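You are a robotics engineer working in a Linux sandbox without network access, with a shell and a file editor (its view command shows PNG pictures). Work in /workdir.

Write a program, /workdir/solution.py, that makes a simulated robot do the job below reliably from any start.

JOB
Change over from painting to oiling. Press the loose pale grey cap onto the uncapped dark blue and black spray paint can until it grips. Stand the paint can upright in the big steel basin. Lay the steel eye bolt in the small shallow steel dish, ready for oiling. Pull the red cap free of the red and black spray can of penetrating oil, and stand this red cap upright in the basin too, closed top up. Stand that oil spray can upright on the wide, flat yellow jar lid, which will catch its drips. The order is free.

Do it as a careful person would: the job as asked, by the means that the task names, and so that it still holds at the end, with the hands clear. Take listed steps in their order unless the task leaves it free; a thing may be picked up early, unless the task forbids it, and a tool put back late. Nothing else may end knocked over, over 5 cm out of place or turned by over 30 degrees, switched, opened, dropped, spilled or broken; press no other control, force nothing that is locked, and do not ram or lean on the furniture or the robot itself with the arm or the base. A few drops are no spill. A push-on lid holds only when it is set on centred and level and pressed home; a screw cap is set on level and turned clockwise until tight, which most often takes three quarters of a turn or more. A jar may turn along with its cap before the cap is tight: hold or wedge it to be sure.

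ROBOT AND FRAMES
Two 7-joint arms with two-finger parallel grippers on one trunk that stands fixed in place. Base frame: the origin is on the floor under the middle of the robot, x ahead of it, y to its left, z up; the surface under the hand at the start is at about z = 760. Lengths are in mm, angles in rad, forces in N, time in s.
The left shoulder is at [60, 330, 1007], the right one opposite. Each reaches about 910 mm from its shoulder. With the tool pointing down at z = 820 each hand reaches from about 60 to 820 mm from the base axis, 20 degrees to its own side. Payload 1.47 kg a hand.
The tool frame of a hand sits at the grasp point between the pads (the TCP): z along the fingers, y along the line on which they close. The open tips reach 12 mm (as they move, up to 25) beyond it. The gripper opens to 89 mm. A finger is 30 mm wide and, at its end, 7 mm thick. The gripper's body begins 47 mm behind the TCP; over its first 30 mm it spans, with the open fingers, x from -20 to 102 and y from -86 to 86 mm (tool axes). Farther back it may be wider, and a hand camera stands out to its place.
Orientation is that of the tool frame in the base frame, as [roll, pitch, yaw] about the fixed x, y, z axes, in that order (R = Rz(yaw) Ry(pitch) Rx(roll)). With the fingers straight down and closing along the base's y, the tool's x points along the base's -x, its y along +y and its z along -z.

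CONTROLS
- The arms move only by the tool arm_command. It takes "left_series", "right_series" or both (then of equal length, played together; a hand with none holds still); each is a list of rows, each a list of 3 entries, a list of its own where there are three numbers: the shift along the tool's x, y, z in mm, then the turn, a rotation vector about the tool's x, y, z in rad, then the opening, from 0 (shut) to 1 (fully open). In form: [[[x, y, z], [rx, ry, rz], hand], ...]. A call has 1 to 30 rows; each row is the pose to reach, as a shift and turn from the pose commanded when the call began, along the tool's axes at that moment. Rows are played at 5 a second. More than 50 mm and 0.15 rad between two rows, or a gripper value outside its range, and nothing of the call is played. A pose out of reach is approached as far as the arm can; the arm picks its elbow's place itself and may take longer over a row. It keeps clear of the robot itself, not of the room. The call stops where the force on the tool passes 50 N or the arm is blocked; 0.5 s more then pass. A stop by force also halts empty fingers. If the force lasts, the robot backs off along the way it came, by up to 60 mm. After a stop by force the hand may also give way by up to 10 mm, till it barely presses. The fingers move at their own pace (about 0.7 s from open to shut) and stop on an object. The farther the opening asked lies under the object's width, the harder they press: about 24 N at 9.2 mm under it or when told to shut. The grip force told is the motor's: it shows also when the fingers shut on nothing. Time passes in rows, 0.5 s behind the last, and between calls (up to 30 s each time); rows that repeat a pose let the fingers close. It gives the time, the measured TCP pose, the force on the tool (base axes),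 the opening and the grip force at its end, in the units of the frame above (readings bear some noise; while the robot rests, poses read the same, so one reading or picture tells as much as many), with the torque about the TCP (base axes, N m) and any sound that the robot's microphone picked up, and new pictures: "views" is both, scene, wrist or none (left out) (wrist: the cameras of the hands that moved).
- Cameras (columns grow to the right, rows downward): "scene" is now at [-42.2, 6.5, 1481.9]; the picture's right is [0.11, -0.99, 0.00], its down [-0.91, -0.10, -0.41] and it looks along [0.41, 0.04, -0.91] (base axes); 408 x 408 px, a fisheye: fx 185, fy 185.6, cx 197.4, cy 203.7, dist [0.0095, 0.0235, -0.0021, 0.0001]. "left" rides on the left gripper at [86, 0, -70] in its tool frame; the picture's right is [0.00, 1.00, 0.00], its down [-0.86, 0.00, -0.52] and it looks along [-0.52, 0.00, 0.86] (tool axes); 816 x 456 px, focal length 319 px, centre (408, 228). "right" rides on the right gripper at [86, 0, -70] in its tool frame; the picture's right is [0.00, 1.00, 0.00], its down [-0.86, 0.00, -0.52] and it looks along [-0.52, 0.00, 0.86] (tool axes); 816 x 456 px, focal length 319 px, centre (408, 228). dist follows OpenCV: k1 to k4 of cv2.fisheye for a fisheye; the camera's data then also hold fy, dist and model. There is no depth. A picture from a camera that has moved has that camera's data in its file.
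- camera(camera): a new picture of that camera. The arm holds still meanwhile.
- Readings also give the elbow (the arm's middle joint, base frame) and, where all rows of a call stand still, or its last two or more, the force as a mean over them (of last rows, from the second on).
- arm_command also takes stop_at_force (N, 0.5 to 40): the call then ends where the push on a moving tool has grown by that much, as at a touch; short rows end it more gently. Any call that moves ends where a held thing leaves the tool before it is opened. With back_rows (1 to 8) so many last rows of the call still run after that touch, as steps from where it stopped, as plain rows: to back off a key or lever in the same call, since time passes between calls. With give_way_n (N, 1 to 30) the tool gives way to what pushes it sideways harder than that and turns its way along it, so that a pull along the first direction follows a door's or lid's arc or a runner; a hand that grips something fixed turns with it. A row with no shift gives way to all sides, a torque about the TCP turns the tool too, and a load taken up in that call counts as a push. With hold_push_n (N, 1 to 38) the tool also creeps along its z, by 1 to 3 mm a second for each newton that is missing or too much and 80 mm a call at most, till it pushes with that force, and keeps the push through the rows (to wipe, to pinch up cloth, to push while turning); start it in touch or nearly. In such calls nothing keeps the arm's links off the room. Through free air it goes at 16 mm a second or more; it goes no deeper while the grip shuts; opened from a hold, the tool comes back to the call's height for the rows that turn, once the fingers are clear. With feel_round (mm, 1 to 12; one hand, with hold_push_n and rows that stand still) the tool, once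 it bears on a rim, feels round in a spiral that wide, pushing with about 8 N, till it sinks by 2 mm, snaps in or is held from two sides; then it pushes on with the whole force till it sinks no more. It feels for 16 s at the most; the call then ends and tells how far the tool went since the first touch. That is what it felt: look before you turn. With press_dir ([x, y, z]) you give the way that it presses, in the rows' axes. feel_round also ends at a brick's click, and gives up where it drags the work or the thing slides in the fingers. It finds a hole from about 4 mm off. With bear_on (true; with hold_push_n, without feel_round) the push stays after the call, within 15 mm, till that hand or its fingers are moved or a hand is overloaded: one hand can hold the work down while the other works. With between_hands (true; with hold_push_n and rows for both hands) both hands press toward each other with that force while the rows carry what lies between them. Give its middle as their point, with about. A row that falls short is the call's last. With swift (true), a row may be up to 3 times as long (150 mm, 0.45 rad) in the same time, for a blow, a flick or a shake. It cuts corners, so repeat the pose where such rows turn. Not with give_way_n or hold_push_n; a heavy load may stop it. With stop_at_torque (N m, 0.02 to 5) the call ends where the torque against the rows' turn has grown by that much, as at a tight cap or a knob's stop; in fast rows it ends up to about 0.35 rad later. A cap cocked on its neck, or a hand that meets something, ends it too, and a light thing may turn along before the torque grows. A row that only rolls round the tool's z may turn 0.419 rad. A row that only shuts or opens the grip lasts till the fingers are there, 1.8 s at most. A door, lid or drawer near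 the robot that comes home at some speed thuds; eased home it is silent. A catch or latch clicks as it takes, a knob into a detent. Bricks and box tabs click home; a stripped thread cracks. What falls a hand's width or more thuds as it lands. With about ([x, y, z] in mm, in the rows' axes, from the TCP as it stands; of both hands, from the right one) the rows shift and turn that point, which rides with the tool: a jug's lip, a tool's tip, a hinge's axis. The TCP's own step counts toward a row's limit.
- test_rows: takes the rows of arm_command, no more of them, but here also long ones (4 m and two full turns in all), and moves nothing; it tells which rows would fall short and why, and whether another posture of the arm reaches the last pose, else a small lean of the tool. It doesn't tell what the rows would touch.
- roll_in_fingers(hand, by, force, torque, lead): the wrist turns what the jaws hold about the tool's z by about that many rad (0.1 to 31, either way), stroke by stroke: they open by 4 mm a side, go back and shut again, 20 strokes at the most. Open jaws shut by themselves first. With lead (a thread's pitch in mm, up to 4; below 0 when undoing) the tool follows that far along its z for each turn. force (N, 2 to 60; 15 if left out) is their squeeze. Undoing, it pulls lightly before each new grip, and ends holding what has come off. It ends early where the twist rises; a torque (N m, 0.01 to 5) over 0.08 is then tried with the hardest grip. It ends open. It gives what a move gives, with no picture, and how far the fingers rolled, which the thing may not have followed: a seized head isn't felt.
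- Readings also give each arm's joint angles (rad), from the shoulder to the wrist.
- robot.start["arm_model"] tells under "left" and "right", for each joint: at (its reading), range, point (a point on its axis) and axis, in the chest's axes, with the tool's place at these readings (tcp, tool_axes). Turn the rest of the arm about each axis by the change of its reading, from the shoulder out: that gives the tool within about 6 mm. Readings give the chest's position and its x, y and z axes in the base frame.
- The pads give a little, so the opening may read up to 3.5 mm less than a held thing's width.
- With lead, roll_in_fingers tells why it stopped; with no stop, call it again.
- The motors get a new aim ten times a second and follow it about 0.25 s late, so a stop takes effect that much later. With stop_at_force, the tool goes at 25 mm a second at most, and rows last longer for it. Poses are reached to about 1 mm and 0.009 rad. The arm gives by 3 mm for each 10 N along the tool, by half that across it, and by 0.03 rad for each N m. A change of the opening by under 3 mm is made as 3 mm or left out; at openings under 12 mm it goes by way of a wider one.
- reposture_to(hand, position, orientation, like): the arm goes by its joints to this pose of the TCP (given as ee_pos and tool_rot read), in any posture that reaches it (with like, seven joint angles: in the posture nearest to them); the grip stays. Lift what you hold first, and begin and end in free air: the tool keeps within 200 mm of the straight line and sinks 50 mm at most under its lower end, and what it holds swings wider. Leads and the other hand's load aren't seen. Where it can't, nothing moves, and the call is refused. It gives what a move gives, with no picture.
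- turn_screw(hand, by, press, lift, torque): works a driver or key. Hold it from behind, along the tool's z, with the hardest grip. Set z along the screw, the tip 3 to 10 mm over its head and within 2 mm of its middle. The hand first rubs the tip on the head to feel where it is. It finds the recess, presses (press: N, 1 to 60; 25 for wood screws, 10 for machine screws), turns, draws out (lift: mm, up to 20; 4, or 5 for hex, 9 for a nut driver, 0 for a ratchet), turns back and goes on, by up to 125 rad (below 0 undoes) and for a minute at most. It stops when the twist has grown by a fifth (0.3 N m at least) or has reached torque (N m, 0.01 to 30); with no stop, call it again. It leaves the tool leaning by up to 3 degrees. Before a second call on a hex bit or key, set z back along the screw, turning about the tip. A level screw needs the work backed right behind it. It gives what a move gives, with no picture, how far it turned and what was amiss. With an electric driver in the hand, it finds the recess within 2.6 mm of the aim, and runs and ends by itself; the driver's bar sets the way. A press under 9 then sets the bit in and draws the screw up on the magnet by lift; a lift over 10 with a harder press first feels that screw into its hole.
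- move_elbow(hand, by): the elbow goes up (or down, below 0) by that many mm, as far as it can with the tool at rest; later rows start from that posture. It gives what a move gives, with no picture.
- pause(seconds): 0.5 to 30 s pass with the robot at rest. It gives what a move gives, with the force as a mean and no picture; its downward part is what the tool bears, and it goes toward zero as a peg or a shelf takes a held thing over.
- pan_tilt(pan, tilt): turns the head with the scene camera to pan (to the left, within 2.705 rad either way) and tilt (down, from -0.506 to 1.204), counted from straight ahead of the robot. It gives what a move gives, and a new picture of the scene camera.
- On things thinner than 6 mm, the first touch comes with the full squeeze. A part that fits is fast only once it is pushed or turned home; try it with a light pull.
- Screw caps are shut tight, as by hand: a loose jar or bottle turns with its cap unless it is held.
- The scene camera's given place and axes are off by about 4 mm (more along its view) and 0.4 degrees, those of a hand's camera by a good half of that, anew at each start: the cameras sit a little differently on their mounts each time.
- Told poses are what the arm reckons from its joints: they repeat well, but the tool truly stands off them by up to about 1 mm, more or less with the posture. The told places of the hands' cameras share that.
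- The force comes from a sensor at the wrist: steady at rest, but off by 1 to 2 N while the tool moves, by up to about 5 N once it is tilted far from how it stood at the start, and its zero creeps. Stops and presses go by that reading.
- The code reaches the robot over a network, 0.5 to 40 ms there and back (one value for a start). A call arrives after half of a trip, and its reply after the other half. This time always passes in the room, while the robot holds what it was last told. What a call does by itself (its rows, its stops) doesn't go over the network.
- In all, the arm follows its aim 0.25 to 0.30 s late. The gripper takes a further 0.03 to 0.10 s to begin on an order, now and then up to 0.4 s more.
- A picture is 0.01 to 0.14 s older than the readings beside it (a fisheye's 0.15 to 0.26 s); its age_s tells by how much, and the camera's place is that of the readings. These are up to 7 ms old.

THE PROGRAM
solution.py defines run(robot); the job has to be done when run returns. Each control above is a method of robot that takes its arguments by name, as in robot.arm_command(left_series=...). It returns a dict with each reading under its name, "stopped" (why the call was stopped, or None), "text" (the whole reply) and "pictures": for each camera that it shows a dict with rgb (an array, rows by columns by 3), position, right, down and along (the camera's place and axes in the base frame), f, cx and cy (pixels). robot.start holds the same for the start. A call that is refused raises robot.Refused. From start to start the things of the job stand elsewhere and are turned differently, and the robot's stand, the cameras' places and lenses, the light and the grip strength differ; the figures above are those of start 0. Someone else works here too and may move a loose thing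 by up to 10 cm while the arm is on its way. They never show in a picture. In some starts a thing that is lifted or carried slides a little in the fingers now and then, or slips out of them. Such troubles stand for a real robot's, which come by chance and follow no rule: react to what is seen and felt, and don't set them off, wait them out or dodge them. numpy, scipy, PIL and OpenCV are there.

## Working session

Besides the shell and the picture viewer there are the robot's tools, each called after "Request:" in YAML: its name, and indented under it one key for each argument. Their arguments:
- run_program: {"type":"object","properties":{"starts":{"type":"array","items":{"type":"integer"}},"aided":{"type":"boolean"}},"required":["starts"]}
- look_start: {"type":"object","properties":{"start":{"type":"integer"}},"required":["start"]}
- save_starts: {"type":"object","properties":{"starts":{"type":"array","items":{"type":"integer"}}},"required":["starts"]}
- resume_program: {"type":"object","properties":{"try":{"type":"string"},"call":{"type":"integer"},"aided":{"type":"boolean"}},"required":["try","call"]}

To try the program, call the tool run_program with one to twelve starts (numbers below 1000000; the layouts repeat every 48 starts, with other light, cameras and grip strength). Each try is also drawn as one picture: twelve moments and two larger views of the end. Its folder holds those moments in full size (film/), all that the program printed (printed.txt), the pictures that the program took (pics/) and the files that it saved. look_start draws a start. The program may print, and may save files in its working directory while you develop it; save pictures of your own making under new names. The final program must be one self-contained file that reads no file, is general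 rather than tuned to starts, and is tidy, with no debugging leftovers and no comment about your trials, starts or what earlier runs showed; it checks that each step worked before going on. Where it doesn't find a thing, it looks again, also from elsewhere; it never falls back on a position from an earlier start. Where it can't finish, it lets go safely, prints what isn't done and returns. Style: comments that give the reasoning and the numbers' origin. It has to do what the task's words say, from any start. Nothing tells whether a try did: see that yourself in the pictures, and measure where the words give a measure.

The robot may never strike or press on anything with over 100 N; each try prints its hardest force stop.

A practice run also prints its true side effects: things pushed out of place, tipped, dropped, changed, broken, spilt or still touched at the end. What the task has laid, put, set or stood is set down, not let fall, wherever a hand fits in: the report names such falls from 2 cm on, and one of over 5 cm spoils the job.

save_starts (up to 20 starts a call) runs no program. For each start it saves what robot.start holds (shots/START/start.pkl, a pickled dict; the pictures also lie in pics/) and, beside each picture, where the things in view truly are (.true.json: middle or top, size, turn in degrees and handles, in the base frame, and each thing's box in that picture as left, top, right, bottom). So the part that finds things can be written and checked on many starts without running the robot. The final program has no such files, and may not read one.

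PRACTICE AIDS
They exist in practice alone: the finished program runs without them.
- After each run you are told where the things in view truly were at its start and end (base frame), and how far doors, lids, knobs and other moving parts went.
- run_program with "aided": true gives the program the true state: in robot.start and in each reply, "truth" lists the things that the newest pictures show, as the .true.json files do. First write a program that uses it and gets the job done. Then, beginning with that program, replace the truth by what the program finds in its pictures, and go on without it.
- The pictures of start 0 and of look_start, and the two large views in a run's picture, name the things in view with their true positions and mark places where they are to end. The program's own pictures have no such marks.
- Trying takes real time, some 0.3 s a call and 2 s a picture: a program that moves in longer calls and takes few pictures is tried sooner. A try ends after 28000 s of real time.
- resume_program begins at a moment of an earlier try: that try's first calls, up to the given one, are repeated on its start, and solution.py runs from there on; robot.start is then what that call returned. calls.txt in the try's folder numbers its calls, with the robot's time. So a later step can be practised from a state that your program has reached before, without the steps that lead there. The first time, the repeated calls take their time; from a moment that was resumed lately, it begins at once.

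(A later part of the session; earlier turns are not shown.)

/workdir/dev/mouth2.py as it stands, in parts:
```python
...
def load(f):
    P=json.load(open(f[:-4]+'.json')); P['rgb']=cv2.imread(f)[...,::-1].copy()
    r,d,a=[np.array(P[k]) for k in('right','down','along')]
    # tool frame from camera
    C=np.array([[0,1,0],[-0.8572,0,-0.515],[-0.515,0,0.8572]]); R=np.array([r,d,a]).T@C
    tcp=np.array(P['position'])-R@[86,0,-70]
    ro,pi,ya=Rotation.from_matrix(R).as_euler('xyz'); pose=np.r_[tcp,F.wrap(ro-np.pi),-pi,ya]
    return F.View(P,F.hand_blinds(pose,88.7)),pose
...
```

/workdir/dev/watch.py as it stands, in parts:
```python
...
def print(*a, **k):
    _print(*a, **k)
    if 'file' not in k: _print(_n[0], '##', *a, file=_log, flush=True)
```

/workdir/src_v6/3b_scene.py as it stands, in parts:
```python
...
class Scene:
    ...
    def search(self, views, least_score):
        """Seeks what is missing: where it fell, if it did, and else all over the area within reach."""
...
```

```bash
cd /workdir; cat src/3_sight.py src/3b_scene.py
```

```text
# ---------------------------------------------------------------------------
# Sight.  Every thing is a body of revolution (the bolt is two), so it shows as
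# rings and two side lines.  A guess at its place is scored by how well edges
# run along these in the picture, and by the colours that lie between them.
# ---------------------------------------------------------------------------

# rings: (radius, height, slope); slope is the angle by which the surface that
# must face the camera is turned up from the wall's.  wall: (radius, from, to).
# patches: up to two of (colour, rings that have it).  mouth: a vessel's (radius, height).
Looks = namedtuple("Looks", "rings wall patches mouth", defaults=(None,))
# score: 0 to 1.  cover: the part of the thing's outline that the picture shows.
Sighting = namedtuple("Sighting", "thing score cover")
ENOUGH_COVER = 0.5
GRAIN = 2.0  # a change of this many levels a pixel may be mere noise


def can_looks(colour, seam):
    """The foot and the label's two edges, then seam, dome, cup and nozzle."""
    rings = [(32.5, 1, -90), (32.5, 14, 0), (32, seam - 4, 0), (31.5, seam - 2, 55), (25.2, seam + 9, 50),
             (16, seam + 16.5, 70), (13, seam + 17, 80), (8, seam + 27.5, 80)]
    band = [(32.5, seam - depth, 0) for depth in (8, 11, 14)]
    dome = [(22, seam + 12, 60), (4, seam + 31, 90)]
    return Looks(rings, (32.5, 2, seam), [(colour, band), ("steel", dome)])


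def cap_looks(colour, rim, top):
    skin = [(10, top, 90), (24, top, 90), (33, (rim + top) / 2, 0)]
    return Looks([(33, rim, 0 if rim else -90), (31.6, top - 4, 90)], (32.7, rim + 2, top - 4), [(colour, skin)])


def capped_looks(can, cap):
    return Looks(can.rings[:3] + cap.rings, (32.6, 2, cap.wall[2]), can.patches[:1] + cap.patches)


LOOKS = {
    "paint can": can_looks("blue", 147),
    "oil can": can_looks("red", 130),
    "capped paint can": capped_looks(can_looks("blue", 147), cap_looks("pale", 147, 199)),
    "capped oil can": capped_looks(can_looks("red", 130), cap_looks("red", 130, 176)),
    "grey cap": cap_looks("pale", 0, 51),
    "red cap": cap_looks("red", 0, 46),
    # A cap as a vessel.  Its mouth is taken too small, to leave out the gloss round a closed top.
    "open grey cap": Looks([(31, 2, 90)], None, [("pale", [(10, 2, 90)])], (29, 51)),
    "open red cap": Looks([(31, 2, 90)], None, [("red", [(10, 2, 90)])], (29, 46)),
    "yellow lid": Looks([(55.5, 1, 0), (55, 15, 90)], None, [("yellow", [(40, 16, 90), (50, 16, 90)])]),
    "basin": Looks([(115.3, 75, 90), (106, 74, 90), (84, 9, 90)], None,
                   [("pale", [(40, 4, 90), (70, 4, 90)])], (106, 74)),
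    "dish": Looks([(74, 42, 90), (70, 42, 90), (62, 15, 90)], None,
                  [("pale", [(25, 14, 90), (48, 14, 90)])], (72, 42)),
    "eye": Looks([(16, 0, 90), (8.5, 0, 90)], None, [("bright", [(12.2, 2, 90)])]),
    "shank": Looks([], (3.6, 18, 69), [("bright", [(0, height, 180) for height in range(20, 69, 8)])]),
}


def ramp(value, low, high):
    return np.clip((value - low) / (high - low), 0, 1)


def blur(image, sigma):
    return cv2.GaussianBlur(image, (0, 0), sigma)


def edge_field(rgb):
    """For each pixel, how clear an edge is (0 to 1) and twice the angle of its normal, as a vector.

    Edges count against the strongest one near by, so exposure does not matter,
    and with the doubled angle the speckles of the bench add up to nothing.
    """
    lab = blur(cv2.cvtColor(rgb, cv2.COLOR_RGB2LAB).astype(np.float32), 1.0)
    across, down = cv2.Sobel(lab, -1, 1, 0) / 8, cv2.Sobel(lab, -1, 0, 1) / 8
    xx, yy, xy = (across ** 2).sum(2), (down ** 2).sum(2), (across * down).sum(2)
    strongest = cv2.dilate(xx + yy, np.ones((3, 3))) + GRAIN ** 2
    return np.dstack([xx - yy, 2 * xy]) / strongest[..., None]


def colour_fields(rgb):
    """For each colour name, how much each pixel is of it (0 to 1); hues are in degrees."""
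    hue, saturation, value = cv2.split(cv2.cvtColor(blur(rgb.astype(np.float32), 1.0), cv2.COLOR_RGB2HSV))

    def tinted(middle, half):
        return ramp(abs((hue - middle + 180) % 360 - 180), half + 8, half) * ramp(saturation, 0.3, 0.45)

    around = np.minimum(cv2.medianBlur(value.astype(np.uint8), 61), 1.1 * np.median(value)) + 5.0
    neutral = ramp(saturation, 0.35, 0.22)
    rough = np.sqrt(blur((value - blur(value, 2.0)) ** 2, 2.0)) / (value + 10)
    return {"red": tinted(358, 10), "yellow": tinted(48, 10), "blue": tinted(220, 14),
            "pale": neutral * ramp(rough, 0.04, 0.02) * ramp(value / np.median(value), 0.7, 1.1),
            "steel": neutral * ramp(value / np.median(value), 0.9, 1.3),
            "bright": neutral * ramp(value / around, 1.1, 1.6)}


class View:
    """One picture of a hand camera."""

    def __init__(self, picture, blinds):
        """blinds: sets of points, the convex outline of each hiding what lies behind it."""
        self.place = np.array(picture["position"], float)
        self.axes = np.array([picture["right"], picture["down"], picture["along"]], float)
        self.focal, self.centre = picture["f"], np.array([picture["cx"], picture["cy"]])
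        self.edges = {0: edge_field(picture["rgb"])}
        self.colours = colour_fields(picture["rgb"])
        self.blinds = blinds
        self.hide([])

    def project(self, points):
        """Pixel and depth of points given from the camera's place."""
        local = points @ self.axes.T.astype(points.dtype)
        depth = np.maximum(local[..., 2], 1)
        return local[..., :2] / depth[..., None] * self.focal + self.centre.astype(points.dtype), depth

    def hide(self, blinds):
        """Sets for each pixel how far one can see; nowhere at the picture's border."""
        self.sight = np.full(self.edges[0].shape[:2], 1e4, np.float32)
        outlines = [self.project(points - self.place) for points in self.blinds + blinds]
        for pixels, depth in sorted(outlines, key=lambda outline: -outline[1].mean()):
            if (depth > 10).sum() > 2:
                hull = cv2.convexHull(pixels[depth > 10].round().astype(np.int32))
                cv2.fillConvexPoly(self.sight, hull, depth.mean())
                cv2.polylines(self.sight, [hull], True, depth.mean(), 7)
        self.sight[[0, 1, -2, -1]] = self.sight[:, [0, 1, -2, -1]] = 0

    def index(self, pixels):
        rows, columns = self.sight.shape
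        return (np.clip(pixels[..., 1] + 0.5, 0, rows - 1).astype(np.int32) * columns
                + np.clip(pixels[..., 0] + 0.5, 0, columns - 1).astype(np.int32))

    def evidence(self, name, feet, axes, step):
        """For each guess the sums [edge, points seen, points due], then [colour, points seen] twice.

        step is the spacing of the guesses: edges are smeared so that none falls between two.
        """
        looks = LOOKS[name]
        feet = (feet - self.place).astype(np.float32)
        axes = np.broadcast_to(axes, feet.shape).astype(np.float32)
        # In a frame turned toward the camera, the camera is `out` from the axis and `up` along it.
        up = -(feet * axes).sum(-1, keepdims=True)
        toward = -feet - up * axes
        out = np.linalg.norm(toward, axis=-1, keepdims=True) + 1e-3
        frame = np.stack([toward / out, np.cross(axes, toward / out), axes], 1)

        def sample(radius, height, slope, angle, corner=False):
            """Surface points, their pixels, how squarely they face the camera, and which are in sight."""
            cos, sin = np.cos(angle), np.sin(angle)
            local = np.stack(np.broadcast_arrays(radius * cos, radius * sin, height), -1)
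            points = feet[:, None] + local.astype(np.float32) @ frame
            facing = (np.cos(slope) * (out * cos - radius) + np.sin(slope) * (up - height)) / np.hypot(out, up - height)
            facing = np.where(slope > 3, 1, facing)
            if corner:  # an edge also shows where only the wall beside it faces the camera
                facing = np.maximum(facing, out * cos - radius)
            if looks.mouth:  # what lies inside shows only through the mouth
                part = (looks.mouth[1] - height) / (up - height)
                x, y = radius * cos * (1 - part) + out * part, radius * sin * (1 - part)
                facing *= (height >= looks.mouth[1]) | (np.hypot(x, y) < looks.mouth[0] - 2)
            pixels, depth = self.project(points)
            index = self.index(pixels)
            return points, pixels, index, facing, (facing > 0) & (depth < self.sight.ravel()[index])

        sums = np.zeros((len(feet), 7), np.float32)
        spread = max(step, 1.2) * self.focal / np.median(np.hypot(out, up - looks.patches[-1][1][0][1])) / 2
        smear = int(2 ** round(math.log2(spread))) if spread > 1 else 0
        if smear not in self.edges:
            self.edges[smear] = blur(self.edges[0], smear) * math.hypot(1, smear / 1.2)
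        field = self.edges[smear].reshape(-1, 2)
        spacing = 4.0 if step < 2 else 9.0
        lines = []
        if looks.rings:
            radius, height, slope, angle = round_points(looks.rings, spacing)
            tangent = np.stack([-np.sin(angle), np.cos(angle), 0 * angle], -1).astype(np.float32) @ frame
            lines.append((sample(radius, height, slope, angle, corner=True), tangent))
        if looks.wall:
            radius, low, high = looks.wall
            height = np.repeat(np.arange(low, high, spacing * min(1, radius / 10)), 2)
            angle = np.arccos(np.minimum(radius / out, 1)) * np.resize([1, -1], len(height))
            lines.append((sample(radius, height, np.where(out > radius, np.pi, 0), angle), axes[:, None]))
        for (points, pixels, index, facing, seen), tangent in lines:
            run = self.project(points + tangent)[0] - pixels
            length = np.linalg.norm(run, axis=-1) + 1e-6
            # A line that runs toward the camera is short in the picture and counts for less.
            weight = np.minimum(1, length * np.linalg.norm(points, axis=-1) / self.focal) * spacing / 4
            x, y = run[..., 0] / length, run[..., 1] / length
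            edge = field[index]
            agree = edge[..., 0] * (y * y - x * x) - edge[..., 1] * 2 * x * y
            sums[:, :3] += np.stack([(agree * weight * seen).sum(1), (weight * seen).sum(1),
                                     (weight * (facing > 0)).sum(1)], 1)
        for column, (colour, rings) in zip((3, 5), looks.patches):
            _, _, index, facing, seen = sample(*round_points(rings, 20.0))
            weight = seen * ramp(facing, 0.2, 0.5)  # at a grazing angle paint mirrors the room
            sums[:, column] = (self.colours[colour].ravel()[index] * weight).sum(1)
            sums[:, column + 1] = weight.sum(1)
        return sums


def round_points(rings, spacing):
    """Radius, height, slope and angle of points round the rings; large rings get them more thinly."""
    rows = []
    for radius, height, slope in rings:
        count = max(1, round(2 * np.pi * math.sqrt(radius * 33) / spacing))
        rows += [(radius, height, slope * DEG, 2 * np.pi * i / count) for i in range(count)]
    return np.array(rows, np.float32).T


def hand_blinds(pose, gap):
    """Each finger, from its tip back to its knuckle."""
    tip, half = tip_reach(gap), gap / 2
    finger = np.vstack([box([-15, 15], [half + 1, half + 7], [tip]),
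                        box([-15, 15], [half + 1, half + 14], [tip - 12, tip - 60])])
    link = np.vstack([box([-15, 18], [half + 4, half + 22], [tip - 45]), box([-15, 18], [half, half + 48], [-60])])
    return [placed(part * [1, side, 1], pose) for part in (finger, link) for side in (1, -1)]


def thing_blinds(thing):
    """A vessel hides things only with its wall, which is taken in twelve staves."""
    if thing.shape.walls:
        rim = thing.shape.radius * level(np.arange(13) * 30 * DEG)
        wall = thing.foot + np.stack([0.75 * rim, 0.95 * rim + thing.shape.length * UP], 1)
        return [wall[i:i + 2].reshape(-1, 3) for i in range(12)]
    return [thing.points()] if thing.shape.radius == 33 else []


def arm_blinds(arm):
    """The hand, its load, and the wrist and forearm, which are about 50 in radius."""
    joints = arm.chain.forward(arm.read("joint angles")[None])[2][0]
    ball = 55 * unit(box([-1, 0, 1], [-1, 0, 1], [-1, 0, 1]))
    links = [np.vstack([joints[a] + ball, joints[b] + ball]) for a, b in ((3, 4), (4, 6))]
    return links + [placed(arm.points(), arm.measured())]


def appraise(views, kind, feet, axes, step):
    """For each guess its score (0 to 1), and the part of its outline that the views show."""
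    if kind == "eye bolt":  # any bright line passes for a shank, so the weaker part decides
        eye, shank = appraise(views, "eye", feet, UP, step), appraise(views, "shank", feet, axes, step)
        return 0.8 * np.minimum(eye[0], shank[0]) + 0.1 * (eye[0] + shank[0]), (eye[1] + shank[1]) / 2
    sums = sum(view.evidence(kind, feet, axes, step) for view in views)
    edge, seen, due = sums.T[:3]
    # A few points agree by chance, so each mean begins with some points that say little.
    tints = ramp((sums[:, 3::2] + 1.2) / (sums[:, 4::2] + 2), -0.1, 0.7)[:, :len(LOOKS[kind].patches)]
    return edge / (seen + 8) * tints.prod(1), seen / (due + 1e-3)


def settle(view, thing, step=4.0):
    """Climbs to the best score near a thing's place, in ever finer steps; one that lies may also turn."""
    if appraise([view], thing.kind, thing.foot[None], thing.axis, step)[1][0] < 0.2:
        return Sighting(thing, 0.0, 0.0)
    span = [0, -1, 1, -2, 2]  # in this order a tie leaves the thing where it is
    grid = box(span, span, span if thing.lying else [0])
    half, best = thing.shape.length / 2, np.zeros(3)
    while step > 0.4:
        for _ in range(3):
            guesses = best + step * grid
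            axes = Rotation.from_rotvec(guesses * UP / thing.shape.length).apply(thing.axis)
            feet = thing.middle + guesses * [1, 1, 0] - half * axes
            scores, covers = appraise([view], thing.kind, feet, axes, step)
            index = np.argmax(scores)
            best = guesses[index]
            if abs(grid[index]).max() < 2:
                break
        step /= 2
    return Sighting(Thing(thing.kind, feet[index], axes[index]), scores[index], covers[index])


def right_way_round(view, cap, believed):
    """A cap looks much the same from both ends, but through its mouth the edge of its floor shows.

    A view that cannot tell leaves the cap pointing along the axis believed so far.
    """
    ray = view.place - cap.middle
    ends = [cap, Thing(cap.kind, cap.at(cap.shape.length), -cap.axis)]
    top_nearer, mouth_nearer = ends if ray @ cap.axis > 0 else ends[::-1]
    edge, seen = view.evidence(f"open {cap.kind}", top_nearer.foot[None], top_nearer.axis, 2.0)[0, :2]
    # From farther off that edge merges with the rim, and from closer by the hand shades it.
    if seen > 12 and 140 < np.linalg.norm(ray) < 260:
        if edge / seen > 0.32:  # a mouth gives 0.35 to 0.95
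            return mouth_nearer
        if edge / seen < 0.15:  # a top gives about 0, and up to 0.25 where it gleams
            return top_nearer
    return ends[1] if cap.axis @ believed < -0.5 else cap


# Straight edges of a fully open finger, as pairs of ends in the tool frame: its
# tip, the tip and the far side of its pad, and two stretches of its back.
FINGER_EDGES = np.array([[[15.0, 51.0, 10.1], [15.0, 45.3, 10.0]],
                         [[11.5, 43.9, 10.6], [-12.5, 43.9, 10.6]],
                         [[-15.0, 43.9, 8.0], [-14.9, 43.9, -24.7]],
                         [[15.0, 51.4, 9.3], [15.0, 51.3, -6.5]],
                         [[15.0, 51.9, -7.6], [15.0, 52.2, -29.0]]])


def mount_error(view, edges, pose):
    """How far the camera sits off its told place, in its own axes, from where the fingers show."""
    ends = placed(np.vstack([FINGER_EDGES, FINGER_EDGES * [1, -1, 1]]), pose) - view.place
    points = np.linspace(ends[:, 0], ends[:, 1], 12)
    x, y = unit(np.diff(view.project(ends)[0], axis=1)[:, 0]).T
    normal = np.stack([y * y - x * x, -2 * x * y], 1)
    best = np.zeros(3)
    for step, reach in (1.2, 9), (0.3, 4):
        guesses = best + step * box(*[np.arange(-reach, reach + 1)] * 3)
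        pixels = view.project(points - (guesses @ view.axes)[:, None, None])[0]
        found = blur(edges, 1.5 * step).reshape(-1, 2)[view.index(pixels)]
        best = guesses[np.argmax((found * normal).sum((1, 2, 3)))]
    return best


def peaks(places, scores, count, spacing):
    """Indices of the best scores whose places are at least the spacing apart."""
    scores, found = scores.copy(), []
    while len(found) < count and scores.max() > 0:
        found.append(np.argmax(scores))
        scores[apart(places, places[found[-1]]) < spacing] = 0
    return found


def hunt(views, kind, places, axes, step):
    """The best sighting of a kind with its middle over one of the places and one of the axes."""
    def scan(kind, feet, axes):
        scores, covers = np.hstack([appraise(views, kind, feet[i:i + 2000], axes[i:i + 2000], step)
                                    for i in range(0, len(feet), 2000)])
        return scores * (covers * len(views) > 0.4)

    best = Sighting(None, 0.0, 0.0)
    if kind == "eye bolt" and len(places):  # the eye looks the same from all sides, so it is sought first
        places = places[peaks(places, scan("eye", places, np.tile(UP, (len(places), 1))), 30, 12)]
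    if not len(places):
        return best
    feet, axes = np.repeat(places, len(axes), 0), np.tile(axes, (len(places), 1))
    if kind != "eye bolt":
        feet = feet - axes * [1, 1, 0] * SHAPES[kind].length / 2
    for i in peaks(feet, scan(kind, feet, axes), 6, 25):
        # Each camera is a little off in its own way, so each view is fitted alone.
        fits = [settle(view, Thing(kind, feet[i], axes[i]), step / 2) for view in views]
        fits = [fit for fit in fits if fit.cover > ENOUGH_COVER]
        if fits and np.mean([fit.score for fit in fits]) > best.score:
            best = max(fits, key=lambda fit: fit.score)._replace(score=np.mean([fit.score for fit in fits]))
    return best


# ---------------------------------------------------------------------------
# The scene: where the things are, as far as the pictures have shown
# ---------------------------------------------------------------------------

# In the order of the search: what others stand on or in comes first, then what hides most.
NAMES = ("basin", "dish", "yellow lid", "oil can", "paint can", "red cap", "grey cap", "eye bolt")
# A thing in plain view scores 0.4 to 0.8, a tool that resembles one 0.2 to 0.37, bare bench 0.1.
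SURE, FOUND, KEPT = 0.4, 0.34, 0.2
CLOSE_DOUBT, FAR_DOUBT = 5.0, 9.0  # the most that a place is off, seen from close by or from high up
NEAR = 130.0  # someone else moves a thing by 100 at the most
ROLL = 300.0  # a thing that falls may bounce and roll this far
IN_REACH = (300, 100), 750  # middle and radius of the area ahead that holds all the hands can reach


def name_of(kind):
    return kind.removeprefix("capped ")


class Scene:
    def __init__(self, arms):
        self.arms = arms
        self.things = {}  # by name; a held thing is its arm's load instead
        self.doubt = {}  # by how much each place may be off
        self.lost = set()  # not where `things` has them; they count as obstacles there till found
        self.seen = set()  # in the last picture
        self.fallen = {}  # where things slipped from the fingers; only these may have toppled
        self.ground = []  # places that are known to be bench, since a thing stood there
        self.front = 100.0  # no thing is sought nearer to the robot than this
        self.finger_edges = {arm.side: [] for arm in arms}
        self.mount = {arm.side: np.zeros(3) for arm in arms}

    def known(self, but=None):
        return {name: thing for name, thing in self.things.items() if name not in self.lost and name != but}

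    def present(self):
        """The kinds of the things that are known or held."""
        return {thing.kind for thing in [*self.known().values(), *(arm.load for arm in self.arms if arm.load)]}

    def missing(self):
        kinds = self.present()
        due = [name for name in NAMES if name not in CAP_OF.values()] + [CAP_OF[k] for k in CAP_OF if k in kinds]
        return [name for name in NAMES if name in due and name not in map(name_of, kinds)]

    def put(self, thing, doubt=CLOSE_DOUBT):
        name = name_of(thing.kind)
        self.things[name], self.doubt[name] = thing, doubt
        self.lost.discard(name)
        if name != thing.kind:
            self.things.pop(CAP_OF[name], None)
        return name

    def look(self, arm):
        """Takes a picture and brings everything that it shows up to date.  Returns the view."""
        picture = arm.call("camera", camera=arm.side)["pictures"][arm.side]
        pose = arm.measured()
        other, = (other for other in self.arms if other is not arm)
        view = View(picture, hand_blinds(pose, arm.gap) + arm_blinds(other))
        # The open fingers stay put in the picture while the rest changes, so a few pictures add up.
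        edges = self.finger_edges[arm.side]
        if len(edges) < 5 and arm.gap > FULL_OPENING - 1:
            edges.append(view.edges[0])
            self.mount[arm.side] = mount_error(view, sum(edges), pose)
        view.place += self.mount[arm.side] @ view.axes
        if arm.load:
            view.blinds.append(arm.load.out_of_tool(pose).points())
        self.seen = {name for name in NAMES if name in self.things and self.follow(view, name)}
        return view

    def follow(self, view, name):
        """Fits a thing at its last place, or else near by.  Tells whether the view shows it."""
        old = self.things[name]
        self.hide([view], name)
        fit, moved = settle(view, old, 1.0), settle(view, old, 4.0)
        if moved.score > 1.1 * fit.score:
            fit = moved
        if fit.cover < 0.3:  # too little of it is in sight to tell anything
            return False
        if fit.score < FOUND:
            near = self.find([view], name, old.middle, NEAR)
            fit = near if near.score > max(FOUND, 1.3 * fit.score) else fit
        if fit.score < (FOUND if name in self.lost else KEPT):
            if fit.cover > 0.6:  # it would have shown, so it is gone
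                self.lost.add(name)
            return False
        # A ray is off by up to 0.012 rad, which along the bench is the more the
        # flatter it runs; and a short arc fits less well than a whole outline.
        ray = old.middle - view.place
        doubt = max(CLOSE_DOUBT, 0.012 * (ray @ ray) / max(-ray[2], 1)) + 3 * (fit.cover < ENOUGH_COVER)
        thing = fit.thing
        unmoved = thing.kind == old.kind and np.linalg.norm(thing.foot - old.foot) < 1.6 * doubt
        if unmoved and doubt > self.doubt[name]:  # a poorer view confirms the place, but does not better it
            thing, doubt = old, self.doubt[name]
        if name in self.fallen and name in CAP_OF.values():
            thing = right_way_round(view, thing, old.axis)
        self.put(thing, doubt)
        return True

    def hide(self, views, name):
        blinds = [blind for thing in self.known(but=name).values() for blind in thing_blinds(thing)]
        for view in views:
            view.hide(blinds)

    def places(self, name, around, radius, step):
        """A grid of the places where a thing could stand: on the bench, the lid or a vessel's floor."""
        span = np.arange(-radius, radius, step)
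        grid = box(around[0] + span, around[1] + span, [BENCH])
        grid = grid[(apart(grid, around) < radius) & (grid[:, 0] > self.front)]
        shape = SHAPES[name]
        for other in self.known(but=name).values():
            distance = apart(grid, other.middle)
            if other.shape.floor and not shape.floor:
                grid[distance < other.shape.radius, 2] = BENCH + other.shape.floor
            elif bool(other.shape.floor) == bool(shape.floor) and other.kind != "eye bolt":
                grid = grid[distance > other.shape.radius + shape.radius - 15]
        return grid

    def find(self, views, name, around, radius, toppled=False):
        """The best sighting of a thing within the radius, in any of its states."""
        self.hide(views, name)
        if name == "eye bolt":
            places = self.places(name, around, radius, 4.0) + BOLT_RADIUS * UP
            # Half a step of 5 degrees moves the shank's end by less than the wire's radius.
            return hunt(views, name, places, level(np.arange(72) * 5 * DEG), 4.0)
        kinds, found = [name], []
        if name in CAP_OF and CAP_OF[name] not in self.present():  # its cap may be on it
            kinds.append(f"capped {name}")
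        for kind in kinds:
            states = [(0, UP[None], 8.0)]  # the foot's height, the axes and the grid's step
            if toppled:
                states.append((SHAPES[kind].radius, level(np.arange(24) * 15 * DEG), 12.0))
            if toppled and kind in CAP_OF.values():
                states.append((SHAPES[kind].length, -UP[None], 8.0))
            found += [hunt(views, kind, self.places(name, around, radius, step) + height * UP, axes, step)
                      for height, axes, step in states]
        return max(found, key=lambda sighting: sighting.score)

    def search(self, views, least_score):
        """Seeks what is missing: where it fell, if it did, and else all over the area within reach."""
        for name in NAMES:
            areas = [(self.fallen[name], ROLL, True)] if name in self.fallen else []
            for area in areas + [IN_REACH]:
                if name in self.missing():
                    best = self.find(views, name, *area)
                    if best.score > least_score:
                        self.put(best.thing, FAR_DOUBT)
                        self.ground += list(best.thing.points()[:, :2])
        if not self.missing():  # floor and pedestal show beyond the bench's edge and must not pass for things
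            self.front = np.min(self.ground, 0)[0] - 60
```

```bash
cd /workdir; cat dev/lg.sh; cat dev/log.py dev/watch.py; ls runs | tail -30; ls dev
```

```text
#!/bin/bash
# lg.sh rundir from to
awk -v a=$2 -v b=$3 '$1>=a && $1<=b' $1/log.txt | sed -E 's/<work<run//; s/<<module>//; s/ +/ /g; s/\[ /[/g; s/arm_co //; s/stopped in row/STOP/; s/\((left|right) hand\)//; s/the force on the tool changed.*/force/; s/; the commanded.*//' | cut -c1-${4:-190}
import re as _re, sys as _sys
np.set_printoptions(precision=1, suppress=True, linewidth=200)
_log = open('log.txt', 'w'); _call = Arm.call; _n = [0]
def _logged(self, control, **a):
    r = _call(self, control, **a); _n[0] += 1
    f = _sys._getframe(1); chain = []
    while f and len(chain) < 5: chain.append(f.f_code.co_name); f = f.f_back
    rows = a.get(self.side + '_series', [])
    heard = _re.findall(r'heard: [a-z, ]*', r.get('text', ''))
    m = self.measured()
    print(_n[0], f"t{self.readings['time_s']}", self.side[0], control[:6], len(rows), '<'.join(c for c in chain if c not in ('play',)), m[:3], (m[3:] / DEG).round(), 'F', self.read('contact_force'), 'gap', self.gap, self.read('grip_force'),
          self.load.kind if self.load else '-', 'E%d' % self.read('elbow')[2], 'SHORT' if 'out of reach' in r.get('text', '') else '', heard or '', (r['stopped'] or '')[:130], file=_log, flush=True)
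    return r
Arm.call = _logged




import pickle as _pickle, time as _time
_TN = {'spray can': 'paint can', 'penetrating oil can': 'oil can', 'eye bolt': 'eye bolt', 'steel basin': 'basin', 'steel parts dish': 'dish', 'yellow jar lid': 'yellow lid'}
def _true(truth):
    out = {}
    for t in truth or []:
        n = _TN.get(t['name'])
        if t['name'] == 'lid': n = 'grey cap' if abs(min(t['size']) - 51) < 2.5 else 'red cap'
        if n: out[n] = t
    return out
_look, _settle, _find = Scene.look, settle, Scene.find
_k = [0]; _notes = []
def _centre(t):
    n = name_of(t.kind)
    return t.at(26.5 if n == 'eye bolt' else SHAPES[n].length / 2)
def _wlook(self, arm):
    t0 = _time.process_time(); _k[0] += 1; _notes.clear()
    before = {n: (t.kind, t.foot.copy(), t.axis.copy()) for n, t in self.things.items()}; lost0 = set(self.lost)
    loads0 = {a.side: a.load and (a.load.kind, a.load.foot.copy(), a.load.axis.copy()) for a in self.arms}
    view = _look(self, arm); R = arm.readings; T = _true(R.get('truth'))
    P = dict(R['pictures'][arm.side]); P.pop('rgb')
    _pickle.dump({'cam': P, 'side': arm.side, 'truth': T, 'mount': self.mount[arm.side], 'before': before, 'lost0': lost0, 'loads0': loads0,
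                  'poses': {a.side: a.measured() for a in self.arms}, 'gaps': {a.side: a.gap for a in self.arms},
                  'joints': {a.side: a.read('joint angles') for a in self.arms},
                  'loads': {a.side: a.load and (a.load.kind, a.load.foot, a.load.axis) for a in self.arms},
                  'things': {n: (t.kind, t.foot, t.axis) for n, t in self.things.items()}}, open(f'v{_k[0]:03d}.pkl', 'wb'))
    cv2.imwrite(f'v{_k[0]:03d}.png', R['pictures'][arm.side]['rgb'][..., ::-1])
    errs = [f"{n}:{np.linalg.norm(_centre(t) - T[n]['centre']):.0f}" for n, t in self.things.items() if n in T and n in self.seen]
    if arm.load and name_of(arm.load.kind) in T:
        l = arm.load.out_of_tool(arm.measured()); errs.append(f"LOAD {(_centre(l) - T[name_of(l.kind)]['centre']) @ rotation(arm.measured())} tilt {np.degrees(np.arccos(min(1, l.axis[2]))):.1f}")
    print(f'{_n[0]} V{_k[0]:03d} cpu{_time.process_time() - t0:.1f}', ' '.join(_notes), '| ERR', ' '.join(errs), '| LOST' if self.lost else '', *self.lost, file=_log, flush=True)
    return view
def _wfollow(self, view, name, _f=Scene.follow):
    self.hide([view], name); s = _settle(view, self.things[name]); r = _f(self, view, name)
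    if s.cover > 0.2: _notes.append(f'{name[:5]}={s.score:.2f}/{s.cover:.1f}')
    return r
def _wfind(self, views, name, around, radius, *a):
    t0 = _time.process_time(); r = _find(self, views, name, around, radius, *a)
    if radius > 200 or r.score > FOUND: print(f'{_n[0]}   FIND', name, radius, len(views), r.thing and (r.thing.kind, r.thing.foot, r.thing.axis), f'{r.score:.2f} cpu{_time.process_time() - t0:.1f}', file=_log, flush=True)
    return r
Scene.look, Scene.follow, Scene.find = _wlook, _wfollow, _wfind
_print = print
def print(*a, **k):
    _print(*a, **k)
    if 'file' not in k: _print(_n[0], '##', *a, file=_log, flush=True)
056_start7
057_start12
058_start12
059_start3
060_start3
061_start1065
062_start1066
062_start1067
062_start1068
062_start1069
062_start1070
062_start1071
062_start1072
062_start1073
062_start1074
062_start1075
062_start1076
062_start1077
063_start1078
063_start1079
063_start1080
063_start1081
063_start1082
063_start1083
063_start1084
063_start1085
063_start1086
063_start1087
063_start1088
063_start1120
C.pkl
base.py
boltdbg.py
boltgroups.py
build.sh
build_aided.sh
calib.py
cam.py
cpdbg.py
fake.py
final.py
final_v4.py
final_v5.py
kin.py
lg.sh
lidtrack.py
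log.py
m.png
m1.png
m1034.png
m2.png
mock.out
mock.py
mock2.out
mock2.py
mockbolt.py
mockcap.py
mont.py
mouth2.py
mouth3.pkl
mouth3.py
mp.py
pp.sh
probe.py
scen.py
scen2.py
scen3.py
scenA.py
scenB.py
scenC.py
scenD.py
scenE.py
scenR.py
scenR2.py
scenS.py
scenU.py
slide.py
t1.py
t10.py
t11.py
t12.py
t13.py
t14.py
t15.py
t16.py
t17.py
t18.py
t19.py
t2.py
t20.py
t21.py
t22.py
t23.py
t24.py
t25.py
t26.py
t27.py
t3.py
t30.py
t31.py
t32.py
t33.py
t34.py
t35.pkl
t35.py
t4.py
t40.py
t41.py
t42.py
t43.py
t5.py
t6.py
t7.py
t8.py
t9.py
tr.py
truth_scene.py
unused.py
v2.py
vis.py
watch.py
wr.py
x.py
```

```bash
cd /workdir; cat runs/063_start1079/printed.txt | cut -c1-200 | head -60; wc -l runs/063_start1079/log.txt; ls runs/063_start1079 | grep -v '^v[0-9]'
```

```text
Next: pull the red cap off the oil can
Next: pull the red cap off the oil can
  the red cap slipped from the fingers
Next: stand the red cap in the basin
  no hand can do that with the red cap
Next: stand the oil can on the yellow lid
Next: set the grey cap on the paint can
  the grey cap slipped from the fingers
Next: lay the eye bolt in the dish
Next: stand the red cap in the basin
  no hand can do that with the red cap
  no hand can do that with the red cap
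Next: stand the red cap in the basin
  no hand can do that with the red cap
  no hand can do that with the red cap
Next: stand the red cap in the basin
  no hand can do that with the red cap
  no hand can do that with the red cap
Next: stand the red cap in the basin
  no hand can do that with the red cap
  no hand can do that with the red cap
Next: stand the red cap in the basin
  no hand can do that with the red cap
  no hand can do that with the red cap
Next: stand the red cap in the basin
  no hand can do that with the red cap
  no hand can do that with the red cap
Next: stand the red cap in the basin
  no hand can do that with the red cap
  no hand can do that with the red cap
Not done: stand the red cap in the basin; set the grey cap on the paint can; press the grey cap home; stand the paint can in the basin
675 runs/063_start1079/log.txt
calls.txt
film
film.png
log.txt
pics
printed.txt
solution.py
```

```bash
cd /workdir; grep -n '##' runs/063_start1079/log.txt | head -12; bash dev/lg.sh runs/063_start1079 52 100 200 | grep -v ' V0' | cut -c1-170
```

```text
24:12 ## Next: pull the red cap off the oil can
55:35 ## Next: pull the red cap off the oil can
90:62 ##   the red cap slipped from the fingers
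104:72 ## Next: stand the red cap in the basin
105:72 ##   no hand can do that with the red cap
106:72 ## Next: stand the oil can on the yellow lid
137:95 ## Next: set the grey cap on the paint can
157:110 ##   the grey cap slipped from the fingers
208:144 ## Next: lay the eye bolt in the dish
284:197 ## Next: stand the red cap in the basin
285:197 ##   no hand can do that with the red cap
320:223 ##   no hand can do that with the red cap
52 t82.2 r camera 0 look<_wlook<look<pull_cap<uncap_oil_can [545.6 46.1 1013.1] [0. 10. 75.] F [0. 1. 1.1] gap 88.8 0.1 - E1254 
53 t84.2 r 2 move<pull_cap<uncap_oil_can<attempt [547.3 49.8 971. ] [0. 10. 75.] F [0. 0.5 0.2] gap 88.8 0.1 - E1248 
54 t84.9 r 1 move<pull_cap<uncap_oil_can<attempt [547.7 50.7 970.1] [0. 10. 75.] F [-0.5 0.7 0.3] gap 88.8 0.0 - E1246 
55 t87.7 r 11 feel<pull_cap<uncap_oil_can<attempt [549.5 59.6 918.5] [0. 10. 75.] F [-0.2 0.4 0.1] gap 88.8 0.0 - E1234 
56 t88.8 r 1 set_opening<pull_cap<uncap_oil_can<attempt [550.3 58.9 919.2] [0. 10. 75.] F [1.6 -0.2 1.4] gap 64.8 23.4 - E1234 
57 t93.3 r 20 pull_cap<uncap_oil_can<attempt<perform [549.8 59.8 959.1] [-0. 10. 75.] F [-0.5 0.4 -0.1] gap 64.8 23.0 - E1242 ['heard: pop'] 
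58 t94.3 r 2 move<pull_cap<uncap_oil_can<attempt [549.2 59.3 983.8] [-0. 10. 75.] F [0.1 0.2 -0.2] gap 64.8 22.8 red cap E1244 
59 t95.2 l 1 set_opening<uncap_oil_can<attempt<perform [550.4 60.1 846. ] [0. 78. -105.] F [0.9 -0.8 0.2] gap 88.4 0.0 - E1184 
60 t97.9 l 11 move<uncap_oil_can<attempt<perform [581.3 177.5 1140.7] [-0. 78. -105.] F [1.2 -0.5 0.5] gap 88.4 0.0 - E1249 
61 t100.1 l repost 0 reposture<uncap_oil_can<attempt<perform<work [419.9 520.2 1140.5] [0. 30. 0.] F [1.1 0.2 -0.7] gap 88.4 0.2 - E1282 
62 t105.5 r 22 move<carry<bring<set_down [663.5 -57.2 893.9] [-0. 10. 71.] F [-0.4 0.6 0.1] gap 54.0 0.2 red cap E1201 ['heard: thud'] STOP 22 : the held thing left the t
62 ## the red cap slipped from the fingers
63 t106.7 r 1 set_opening<attempt<perform<work [663.4 -57.2 893.9] [-0. 10. 71.] F [-0.4 0.5 0.3] gap 88.8 0.1 - E1201 
64 t109.2 r pause 0 attempt<perform [663.4 -57.2 893.9] [-0. 10. 71.] F [-0.3 0.5 0.2] gap 88.8 0.1 - E1201 
65 t111.1 r 7 move<park<travel<survey [663.6 -56.8 1140.1] [0. 30. 71.] F [-0.9 0.5 0.5] gap 88.8 0.0 - E1245 
66 t113.9 r repost 0 reposture<park<travel<survey<attempt [421.1 -519.4 1140.5] [0. 30. 0.] F [-0.3 -0.4 0.5] gap 88.8 0.1 - E1282 
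67 t116.0 l 8 move<travel<survey<attempt [500.9 219.8 1139.8] [0. 35. 0.] F [1.4 1. -0.7] gap 88.4 0.1 - E1261 
68 t116.0 l camera 0 look<_wlook<survey<attempt<work [500.9 219.8 1139.8] [0. 35. 0.] F [1.4 1. -0.7] gap 88.4 0.1 - E1261 
69 t117.0 l 1 move<park<travel<survey [500.7 220.3 1140.3] [-0. 30. 0.] F [0.3 0.4 -0.6] gap 88.4 0.1 - E1269 
70 t118.6 l repost 0 reposture<park<travel<survey<attempt [420.1 520.4 1139.9] [-0. 30. 0.] F [0.7 0.1 -0.7] gap 88.4 0.1 - E1281 
71 t121.5 r 8 move<travel<survey<attempt [500. -220.3 1140.3] [-0. 35. 0.] F [-0.5 -0.8 0.5] gap 88.8 0.0 - E1261 
72 t121.5 r camera 0 look<_wlook<survey<attempt<work [500. -220.3 1140.3] [-0. 35. 0.] F [-0.5 -0.8 0.5] gap 88.8 0.0 - E1261 
72 FIND red cap 300.0 2 ('red cap', array([633.5, -159.2, 760. ]), array([0., 0., 1.])) 0.40 cpu1.0
72 ## Next: stand the red cap in the basin
72 ## no hand can do that with the red cap
72 ## Next: stand the oil can on the yellow lid
73 t126.4 r 1 move<park<travel<approach [499.9 -219.9 1139.7] [-0. 30. 0.] F [-0.3 -0.4 0.7] gap 88.8 0.1 - E1269 
74 t128.6 r repost 0 reposture<park<travel<approach<grip [420.8 -519.4 1140.3] [-0. 30. 0.] F [-0.5 -0.4 0.7] gap 88.8 0.0 - E1282 
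75 t131.6 l 12 move<travel<approach<grip [522.4 75.1 1002.8] [-0. 20. -30.] F [0.2 0.3 -0.1] gap 88.4 0.1 - E1302 
76 t132.5 l 1 move<approach<grip<take [521.9 74.8 972.3] [-0. 20. -30.] F [0.7 0.6 -0.3] gap 88.4 0.1 - E1301 
77 t132.5 l camera 0 look<_wlook<look<approach<grip [521.9 74.8 972.3] [-0. 20. -30.] F [0.7 0.6 -0.3] gap 88.4 0.1 - E1301 
78 t133.6 l 1 move<approach<grip<take [532.2 70.2 939.3] [-0. 20. -30.] F [0.7 0.4 -0.5] gap 88.4 0.3 - E1297 
79 t133.6 l camera 0 look<_wlook<look<approach<grip [532.2 70.2 939.3] [-0. 20. -30.] F [0.7 0.4 -0.5] gap 88.4 0.3 - E1297 
80 t134.6 l 1 move<approach<grip<take [533.6 68.7 931.9] [-0. 20. -30.] F [1. 0.2 -0.3] gap 88.4 0.1 - E1295 
81 t137.3 l 11 feel<approach<grip<take [549.1 60. 883.2] [-0. 20. -30.] F [0.4 0.3 -0.2] gap 88.4 0.1 - E1277 
82 t137.3 l camera 0 look<_wlook<look<approach<grip [549.1 60. 883.2] [-0. 20. -30.] F [0.4 0.3 -0.2] gap 88.4 0.1 - E1277 
83 t138.5 l 1 set_opening<grip<take<transfer [549.3 59.8 883.2] [-0. 20. -30.] F [0.4 -0.1 -0.4] gap 65.5 22.6 - E1277 
84 t139.4 l 1 move<take<transfer<put_in_middle [549. 59.8 897.9] [-0. 20. -30.] F [0.7 -0.1 -3.2] gap 65.5 22.7 oil can E1281 
85 t148.4 l 16 carry<bring<set_down<transfer [599.2 245.4 921.9] [-0. 20. -11.] F [0.7 0.6 -3.2] gap 65.5 22.8 oil can E1293 
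86 t148.4 l camera 0 look<_wlook<bring<set_down<transfer [599.2 245.4 921.9] [-0. 20. -11.] F [0.7 0.6 -3.2] gap 65.5 22.8 oil can E1293 
87 t153.7 l 9 carry<bring<set_down<transfer [627.4 350.7 922.7] [-0. 20. -0.] F [0.6 0.3 -3.1] gap 65.5 23.3 oil can E1286 
88 t153.7 l camera 0 look<_wlook<bring<set_down<transfer [627.4 350.7 922.7] [-0. 20. -0.] F [0.6 0.3 -3.1] gap 65.5 23.3 oil can E1286 
89 t154.6 l 1 move<lower<set_down<transfer [628.2 350.6 922.3] [-0. 20. -0.] F [-0.2 0.2 -3.5] gap 65.5 22.7 oil can E1286 
90 t155.8 l 3 feel<lower<set_down<transfer [628.5 349.6 909.1] [-0. 20. 0.] F [0.6 0.1 -3.7] gap 65.5 23.1 oil can E1282 
91 t157.7 l 11 feel<lower<set_down<transfer [628.5 350.6 899.1] [-0. 20. 0.] F [0.7 -0.2 -3. ] gap 65.5 22.9 oil can E1281 STOP 7 : force
92 t157.7 l camera 0 look<_wlook<set_down<transfer<put_in_middle [628.5 350.6 899.1] [-0. 20. 0.] F [0.7 -0.2 -3. ] gap 65.5 22.9 oil can E1281 
93 t158.8 l 1 set_opening<release<let_go<set_down [628.7 350.6 899.2] [-0. 20. 0.] F [0.5 0. -0.5] gap 80.3 0.1 - E1279 
94 t159.9 l 3 move<release<let_go<set_down [595.6 349.9 987. ] [-0. 20. 0.] F [0.5 0.6 -0.7] gap 80.3 0.0 - E1300 
95 t159.9 l camera 0 look<_wlook<look<let_go<set_down [595.6 349.9 987. ] [-0. 20. 0.] F [0.5 0.6 -0.7] gap 80.3 0.0 - E1300 
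95 ## Next: set the grey cap on the paint can
96 t162.6 l 5 move<park<travel<approach [594.6 349.9 1139.5] [0. 30. 0.] F [1. 0.3 0.2] gap 88.8 0.0 - E1301 
97 t164.8 l repost 0 reposture<park<travel<approach<grip [420.6 519.1 1140.4] [0. 30. 0.] F [0.7 -0.2 0. ] gap 88.8 0.1 - E1282 
98 t168.2 r 14 move<travel<approach<grip [418.6 -6.5 1000.5] [-0. 20. 15.] F [-0.9 0. 0.3] gap 88.8 0.1 - E1262 
99 t168.2 r camera 0 look<_wlook<look<approach<grip [418.6 -6.5 1000.5] [-0. 20. 15.] F [-0.9 0. 0.3] gap 88.8 0.1 - E1262 
100 t170.6 r 4 move<approach<grip<take [418.4 -8.1 878.9] [-0. 20. 15.] F [-0.4 0.1 0.7] gap 88.8 0.0 - E1266 
```

```bash
cd /workdir; bash dev/lg.sh runs/063_start1079 100 116 200 | cut -c1-190; python - <<'E'
import pickle,glob,numpy as np
np.set_printoptions(precision=0,suppress=True)
for k in (22,):
    pass
import re
for line in open('runs/063_start1079/log.txt'):
    if line.startswith('10') and ' V0' in line: v=re.search(r'V(\d+)',line).group(1)
d=pickle.load(open(f'runs/063_start1079/v{v}.pkl','rb'))
print(v,{n:(k,f,a) for n,(k,f,a) in d['things'].items()})
E
grep -h 'cap slipped' runs/*/printed.txt | sort | uniq -c; for f in runs/*/log.txt; do grep -H -B1 '## *the .* cap slipped' $f | grep -v '##' | cut -c1-210 | sed -E 's/ +/ /g'; done | tail -40
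```

```text
100 t170.6 r 4 move<approach<grip<take [418.4 -8.1 878.9] [-0. 20. 15.] F [-0.4 0.1 0.7] gap 88.8 0.0 - E1266 
101 t170.6 r camera 0 look<_wlook<look<approach<grip [418.4 -8.1 878.9] [-0. 20. 15.] F [-0.4 0.1 0.7] gap 88.8 0.0 - E1266 
101 V029 cpu0.2 basin=0.51/0.2 paint=0.59/0.4 grey =0.72/1.0 eye b=0.49/1.0 | ERR 
102 t171.5 r 1 move<approach<grip<take [430.6 -5.6 845.3] [-0. 20. 15.] F [-0.3 -0.2 0.6] gap 88.8 0.1 - E1260 
103 t171.5 r camera 0 look<_wlook<look<approach<grip [430.6 -5.6 845.3] [-0. 20. 15.] F [-0.3 -0.2 0.6] gap 88.8 0.1 - E1260 
103 V030 cpu0.2 paint=0.49/0.3 grey =0.82/1.0 eye b=0.50/1.0 | ERR 
104 t172.4 r 1 move<approach<grip<take [432.3 -5.3 838. ] [-0. 20. 15.] F [-0.5 -0.1 0.7] gap 88.8 0.2 - E1259 
105 t173.2 r 1 move<approach<grip<take [431.8 -4.8 839.8] [-0. 20. 15.] F [-0.4 0. 0.6] gap 88.8 0.0 - E1259 
106 t175.9 r 11 feel<approach<grip<take [448.7 -0.1 791.1] [-0. 20. 15.] F [-0.8 -0.1 0.6] gap 88.8 0.1 - E1239 
107 t175.9 r camera 0 look<_wlook<look<approach<grip [448.7 -0.1 791.1] [-0. 20. 15.] F [-0.8 -0.1 0.6] gap 88.8 0.1 - E1239 
107 V031 cpu0.2 paint=0.53/0.3 grey =0.76/0.8 eye b=0.57/0.8 | ERR 
108 t177.2 r 1 set_opening<grip<take<cap_paint_can [448.9 -0.1 790.7] [-0. 20. 15.] F [-0.6 -0.3 0.4] gap 65.1 23.1 - E1238 
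109 t178.4 r 3 move<take<cap_paint_can<attempt [448.7 -0.9 832.8] [-0. 20. 15.] F [-0.6 0.2 0.3] gap 65.1 22.6 grey cap E1252 
110 t181.3 r 22 move<carry<bring<cap_paint_can [450.7 -10. 1019.8] [0. 20. 16.] F [-0.4 -0.3 0.5] gap 54.0 0.1 grey cap E1273 ['heard: thud'] STOP 13 : the held thing left the tool
110 ## the grey cap slipped from the fingers
111 t182.5 r 1 set_opening<attempt<perform<work [450.2 -9.4 1019.5] [0. 20. 16.] F [-0.5 -0.1 0.5] gap 88.8 0.0 - E1273 ['heard: thud'] 
112 t185.0 r pause 0 attempt<perform [450.2 -9.4 1019.5] [0. 20. 16.] F [-0.5 0. 0.4] gap 88.8 0.1 - E1273 
113 t186.3 r 4 move<park<travel<survey [450.7 -11. 1139.9] [0. 30. 16.] F [-0.6 -0.4 0.2] gap 88.8 0.1 - E1264 
114 t188.9 r repost 0 reposture<park<travel<survey<attempt [421. -519.6 1140.8] [-0. 30. 0.] F [-0.6 -0.4 0.4] gap 88.8 0.1 - E1281 
115 t191.9 l 8 move<travel<survey<attempt [500.4 220.8 1139.9] [0. 35. 0.] F [0.3 0.2 -0.6] gap 88.8 0.1 - E1262 
116 t191.9 l camera 0 look<_wlook<survey<attempt<work [500.4 220.8 1139.9] [0. 35. 0.] F [0.3 0.2 -0.6] gap 88.8 0.1 - E1262 
116 V032 cpu0.2 basin=0.74/0.7 dish=0.50/1.0 yello=0.65/0.8 oil c=0.49/1.0 paint=0.44/1.0 red c=0.59/1.0 eye b=0.54/1.0 | ERR 
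031 {'basin': ('basin', array([ 520., -228.,  760.]), array([0., 0., 1.])), 'dish': ('dish', array([462., 285., 760.]), array([0., 0., 1.])), 'yellow lid': ('yellow lid', array([629., 350., 760.]), array([0., 0., 1.])), 'paint can': ('paint can', array([527., -64., 760.]), array([0., 0., 1.])), 'grey cap': ('grey cap', array([448.,   0., 760.]), array([0., 0., 1.])), 'eye bolt': ('eye bolt', array([410., 150., 764.]), array([-0., -1.,  0.])), 'red cap': ('red cap', array([ 634., -159.,  760.]), array([0., 0., 1.])), 'oil can': ('oil can', array([628., 351., 776.]), array([0., 0., 1.]))}
      9   the grey cap slipped from the fingers
      2   the red cap slipped from the fingers
runs/017_start32/log.txt-391 t484.1 l arm_co 16 move<bring<set_down<<lambda> [516.4 16.3 998.8] [ -0. 20. -30.] F [ 0. -0.3 0. ] gap 54.0 0.0 grey cap stopped in row 6 (left hand): the held thing left the 
runs/019_start22/log.txt-59 t117.8 r arm_co 17 move<carry<bring<set_down [641.4 -78.8 891.4] [-0. 30. 24.] F [ 0.4 -0.1 -0.2] gap 54.0 0.1 red cap stopped in row 15 (right hand): the held thing left the tool; 
runs/024_start36/log.txt-112 t170.2 r arm_co 17 move<carry<bring<cap_paint_can [573.7 -16. 971.2] [ 0. 20. 30.] F [ 0. -0.5 -0.1] gap 54.1 0.1 grey cap ['heard: thud'] stopped in row 12 (right hand): the held
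runs/028_start36/log.txt-24 t189.5 r arm_co 22 move<carry<bring<cap_paint_can [561.9 -20.6 941.6] [-0. 20. 30.] F [ 0.1 -0.6 0. ] gap 54.1 0.1 grey cap ['heard: thud'] stopped in row 17 (right hand): the held 
runs/038_start102/log.txt-121 t193.3 r arm_co 20 move<carry<bring<cap_paint_can [579.3 -36.5 976.6] [ 0. 20. 30.] F [ 0.4 0.3 -0.2] gap 54.0 0.1 grey cap ['heard: thud'] stopped in row 13 (right hand): the hel
runs/046_start1034/log.txt-186 t453.0 l arm_co 20 move<carry<bring<cap_paint_can [477.3 196.1 853.5] [ -0. 20. -22.] F [ 0. -0.8 0.7] gap 53.5 0.0 grey cap stopped in row 15 (left hand): the held thing left
runs/054_start7/log.txt-284 t457.8 l arm_co 22 _splay<move<carry<bring [ 569.2 -19. 1019.3] [ 0. 20. -40.] F [0.1 0.1 0.1] gap 53.9 0.1 grey cap ['heard: thud'] stopped in row 13 (left hand): the held thing
runs/063_start1079/log.txt-62 t105.5 r arm_co 22 move<carry<bring<set_down [663.5 -57.2 893.9] [-0. 10. 71.] F [-0.4 0.6 0.1] gap 54.0 0.2 red cap E1201 ['heard: thud'] stopped in row 22 (right hand): the he
--
runs/063_start1079/log.txt-110 t181.3 r arm_co 22 move<carry<bring<cap_paint_can [ 450.7 -10. 1019.8] [ 0. 20. 16.] F [-0.4 -0.3 0.5] gap 54.0 0.1 grey cap E1273 ['heard: thud'] stopped in row 13 (right han
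runs/063_start1083/log.txt-108 t165.6 l arm_co 22 move<carry<bring<cap_paint_can [563.7 52.1 837. ] [ -0. 20. -30.] F [-0.4 -0.5 0.2] gap 54.1 0.4 grey cap E1251 stopped in row 7 (left hand): the held thin
```

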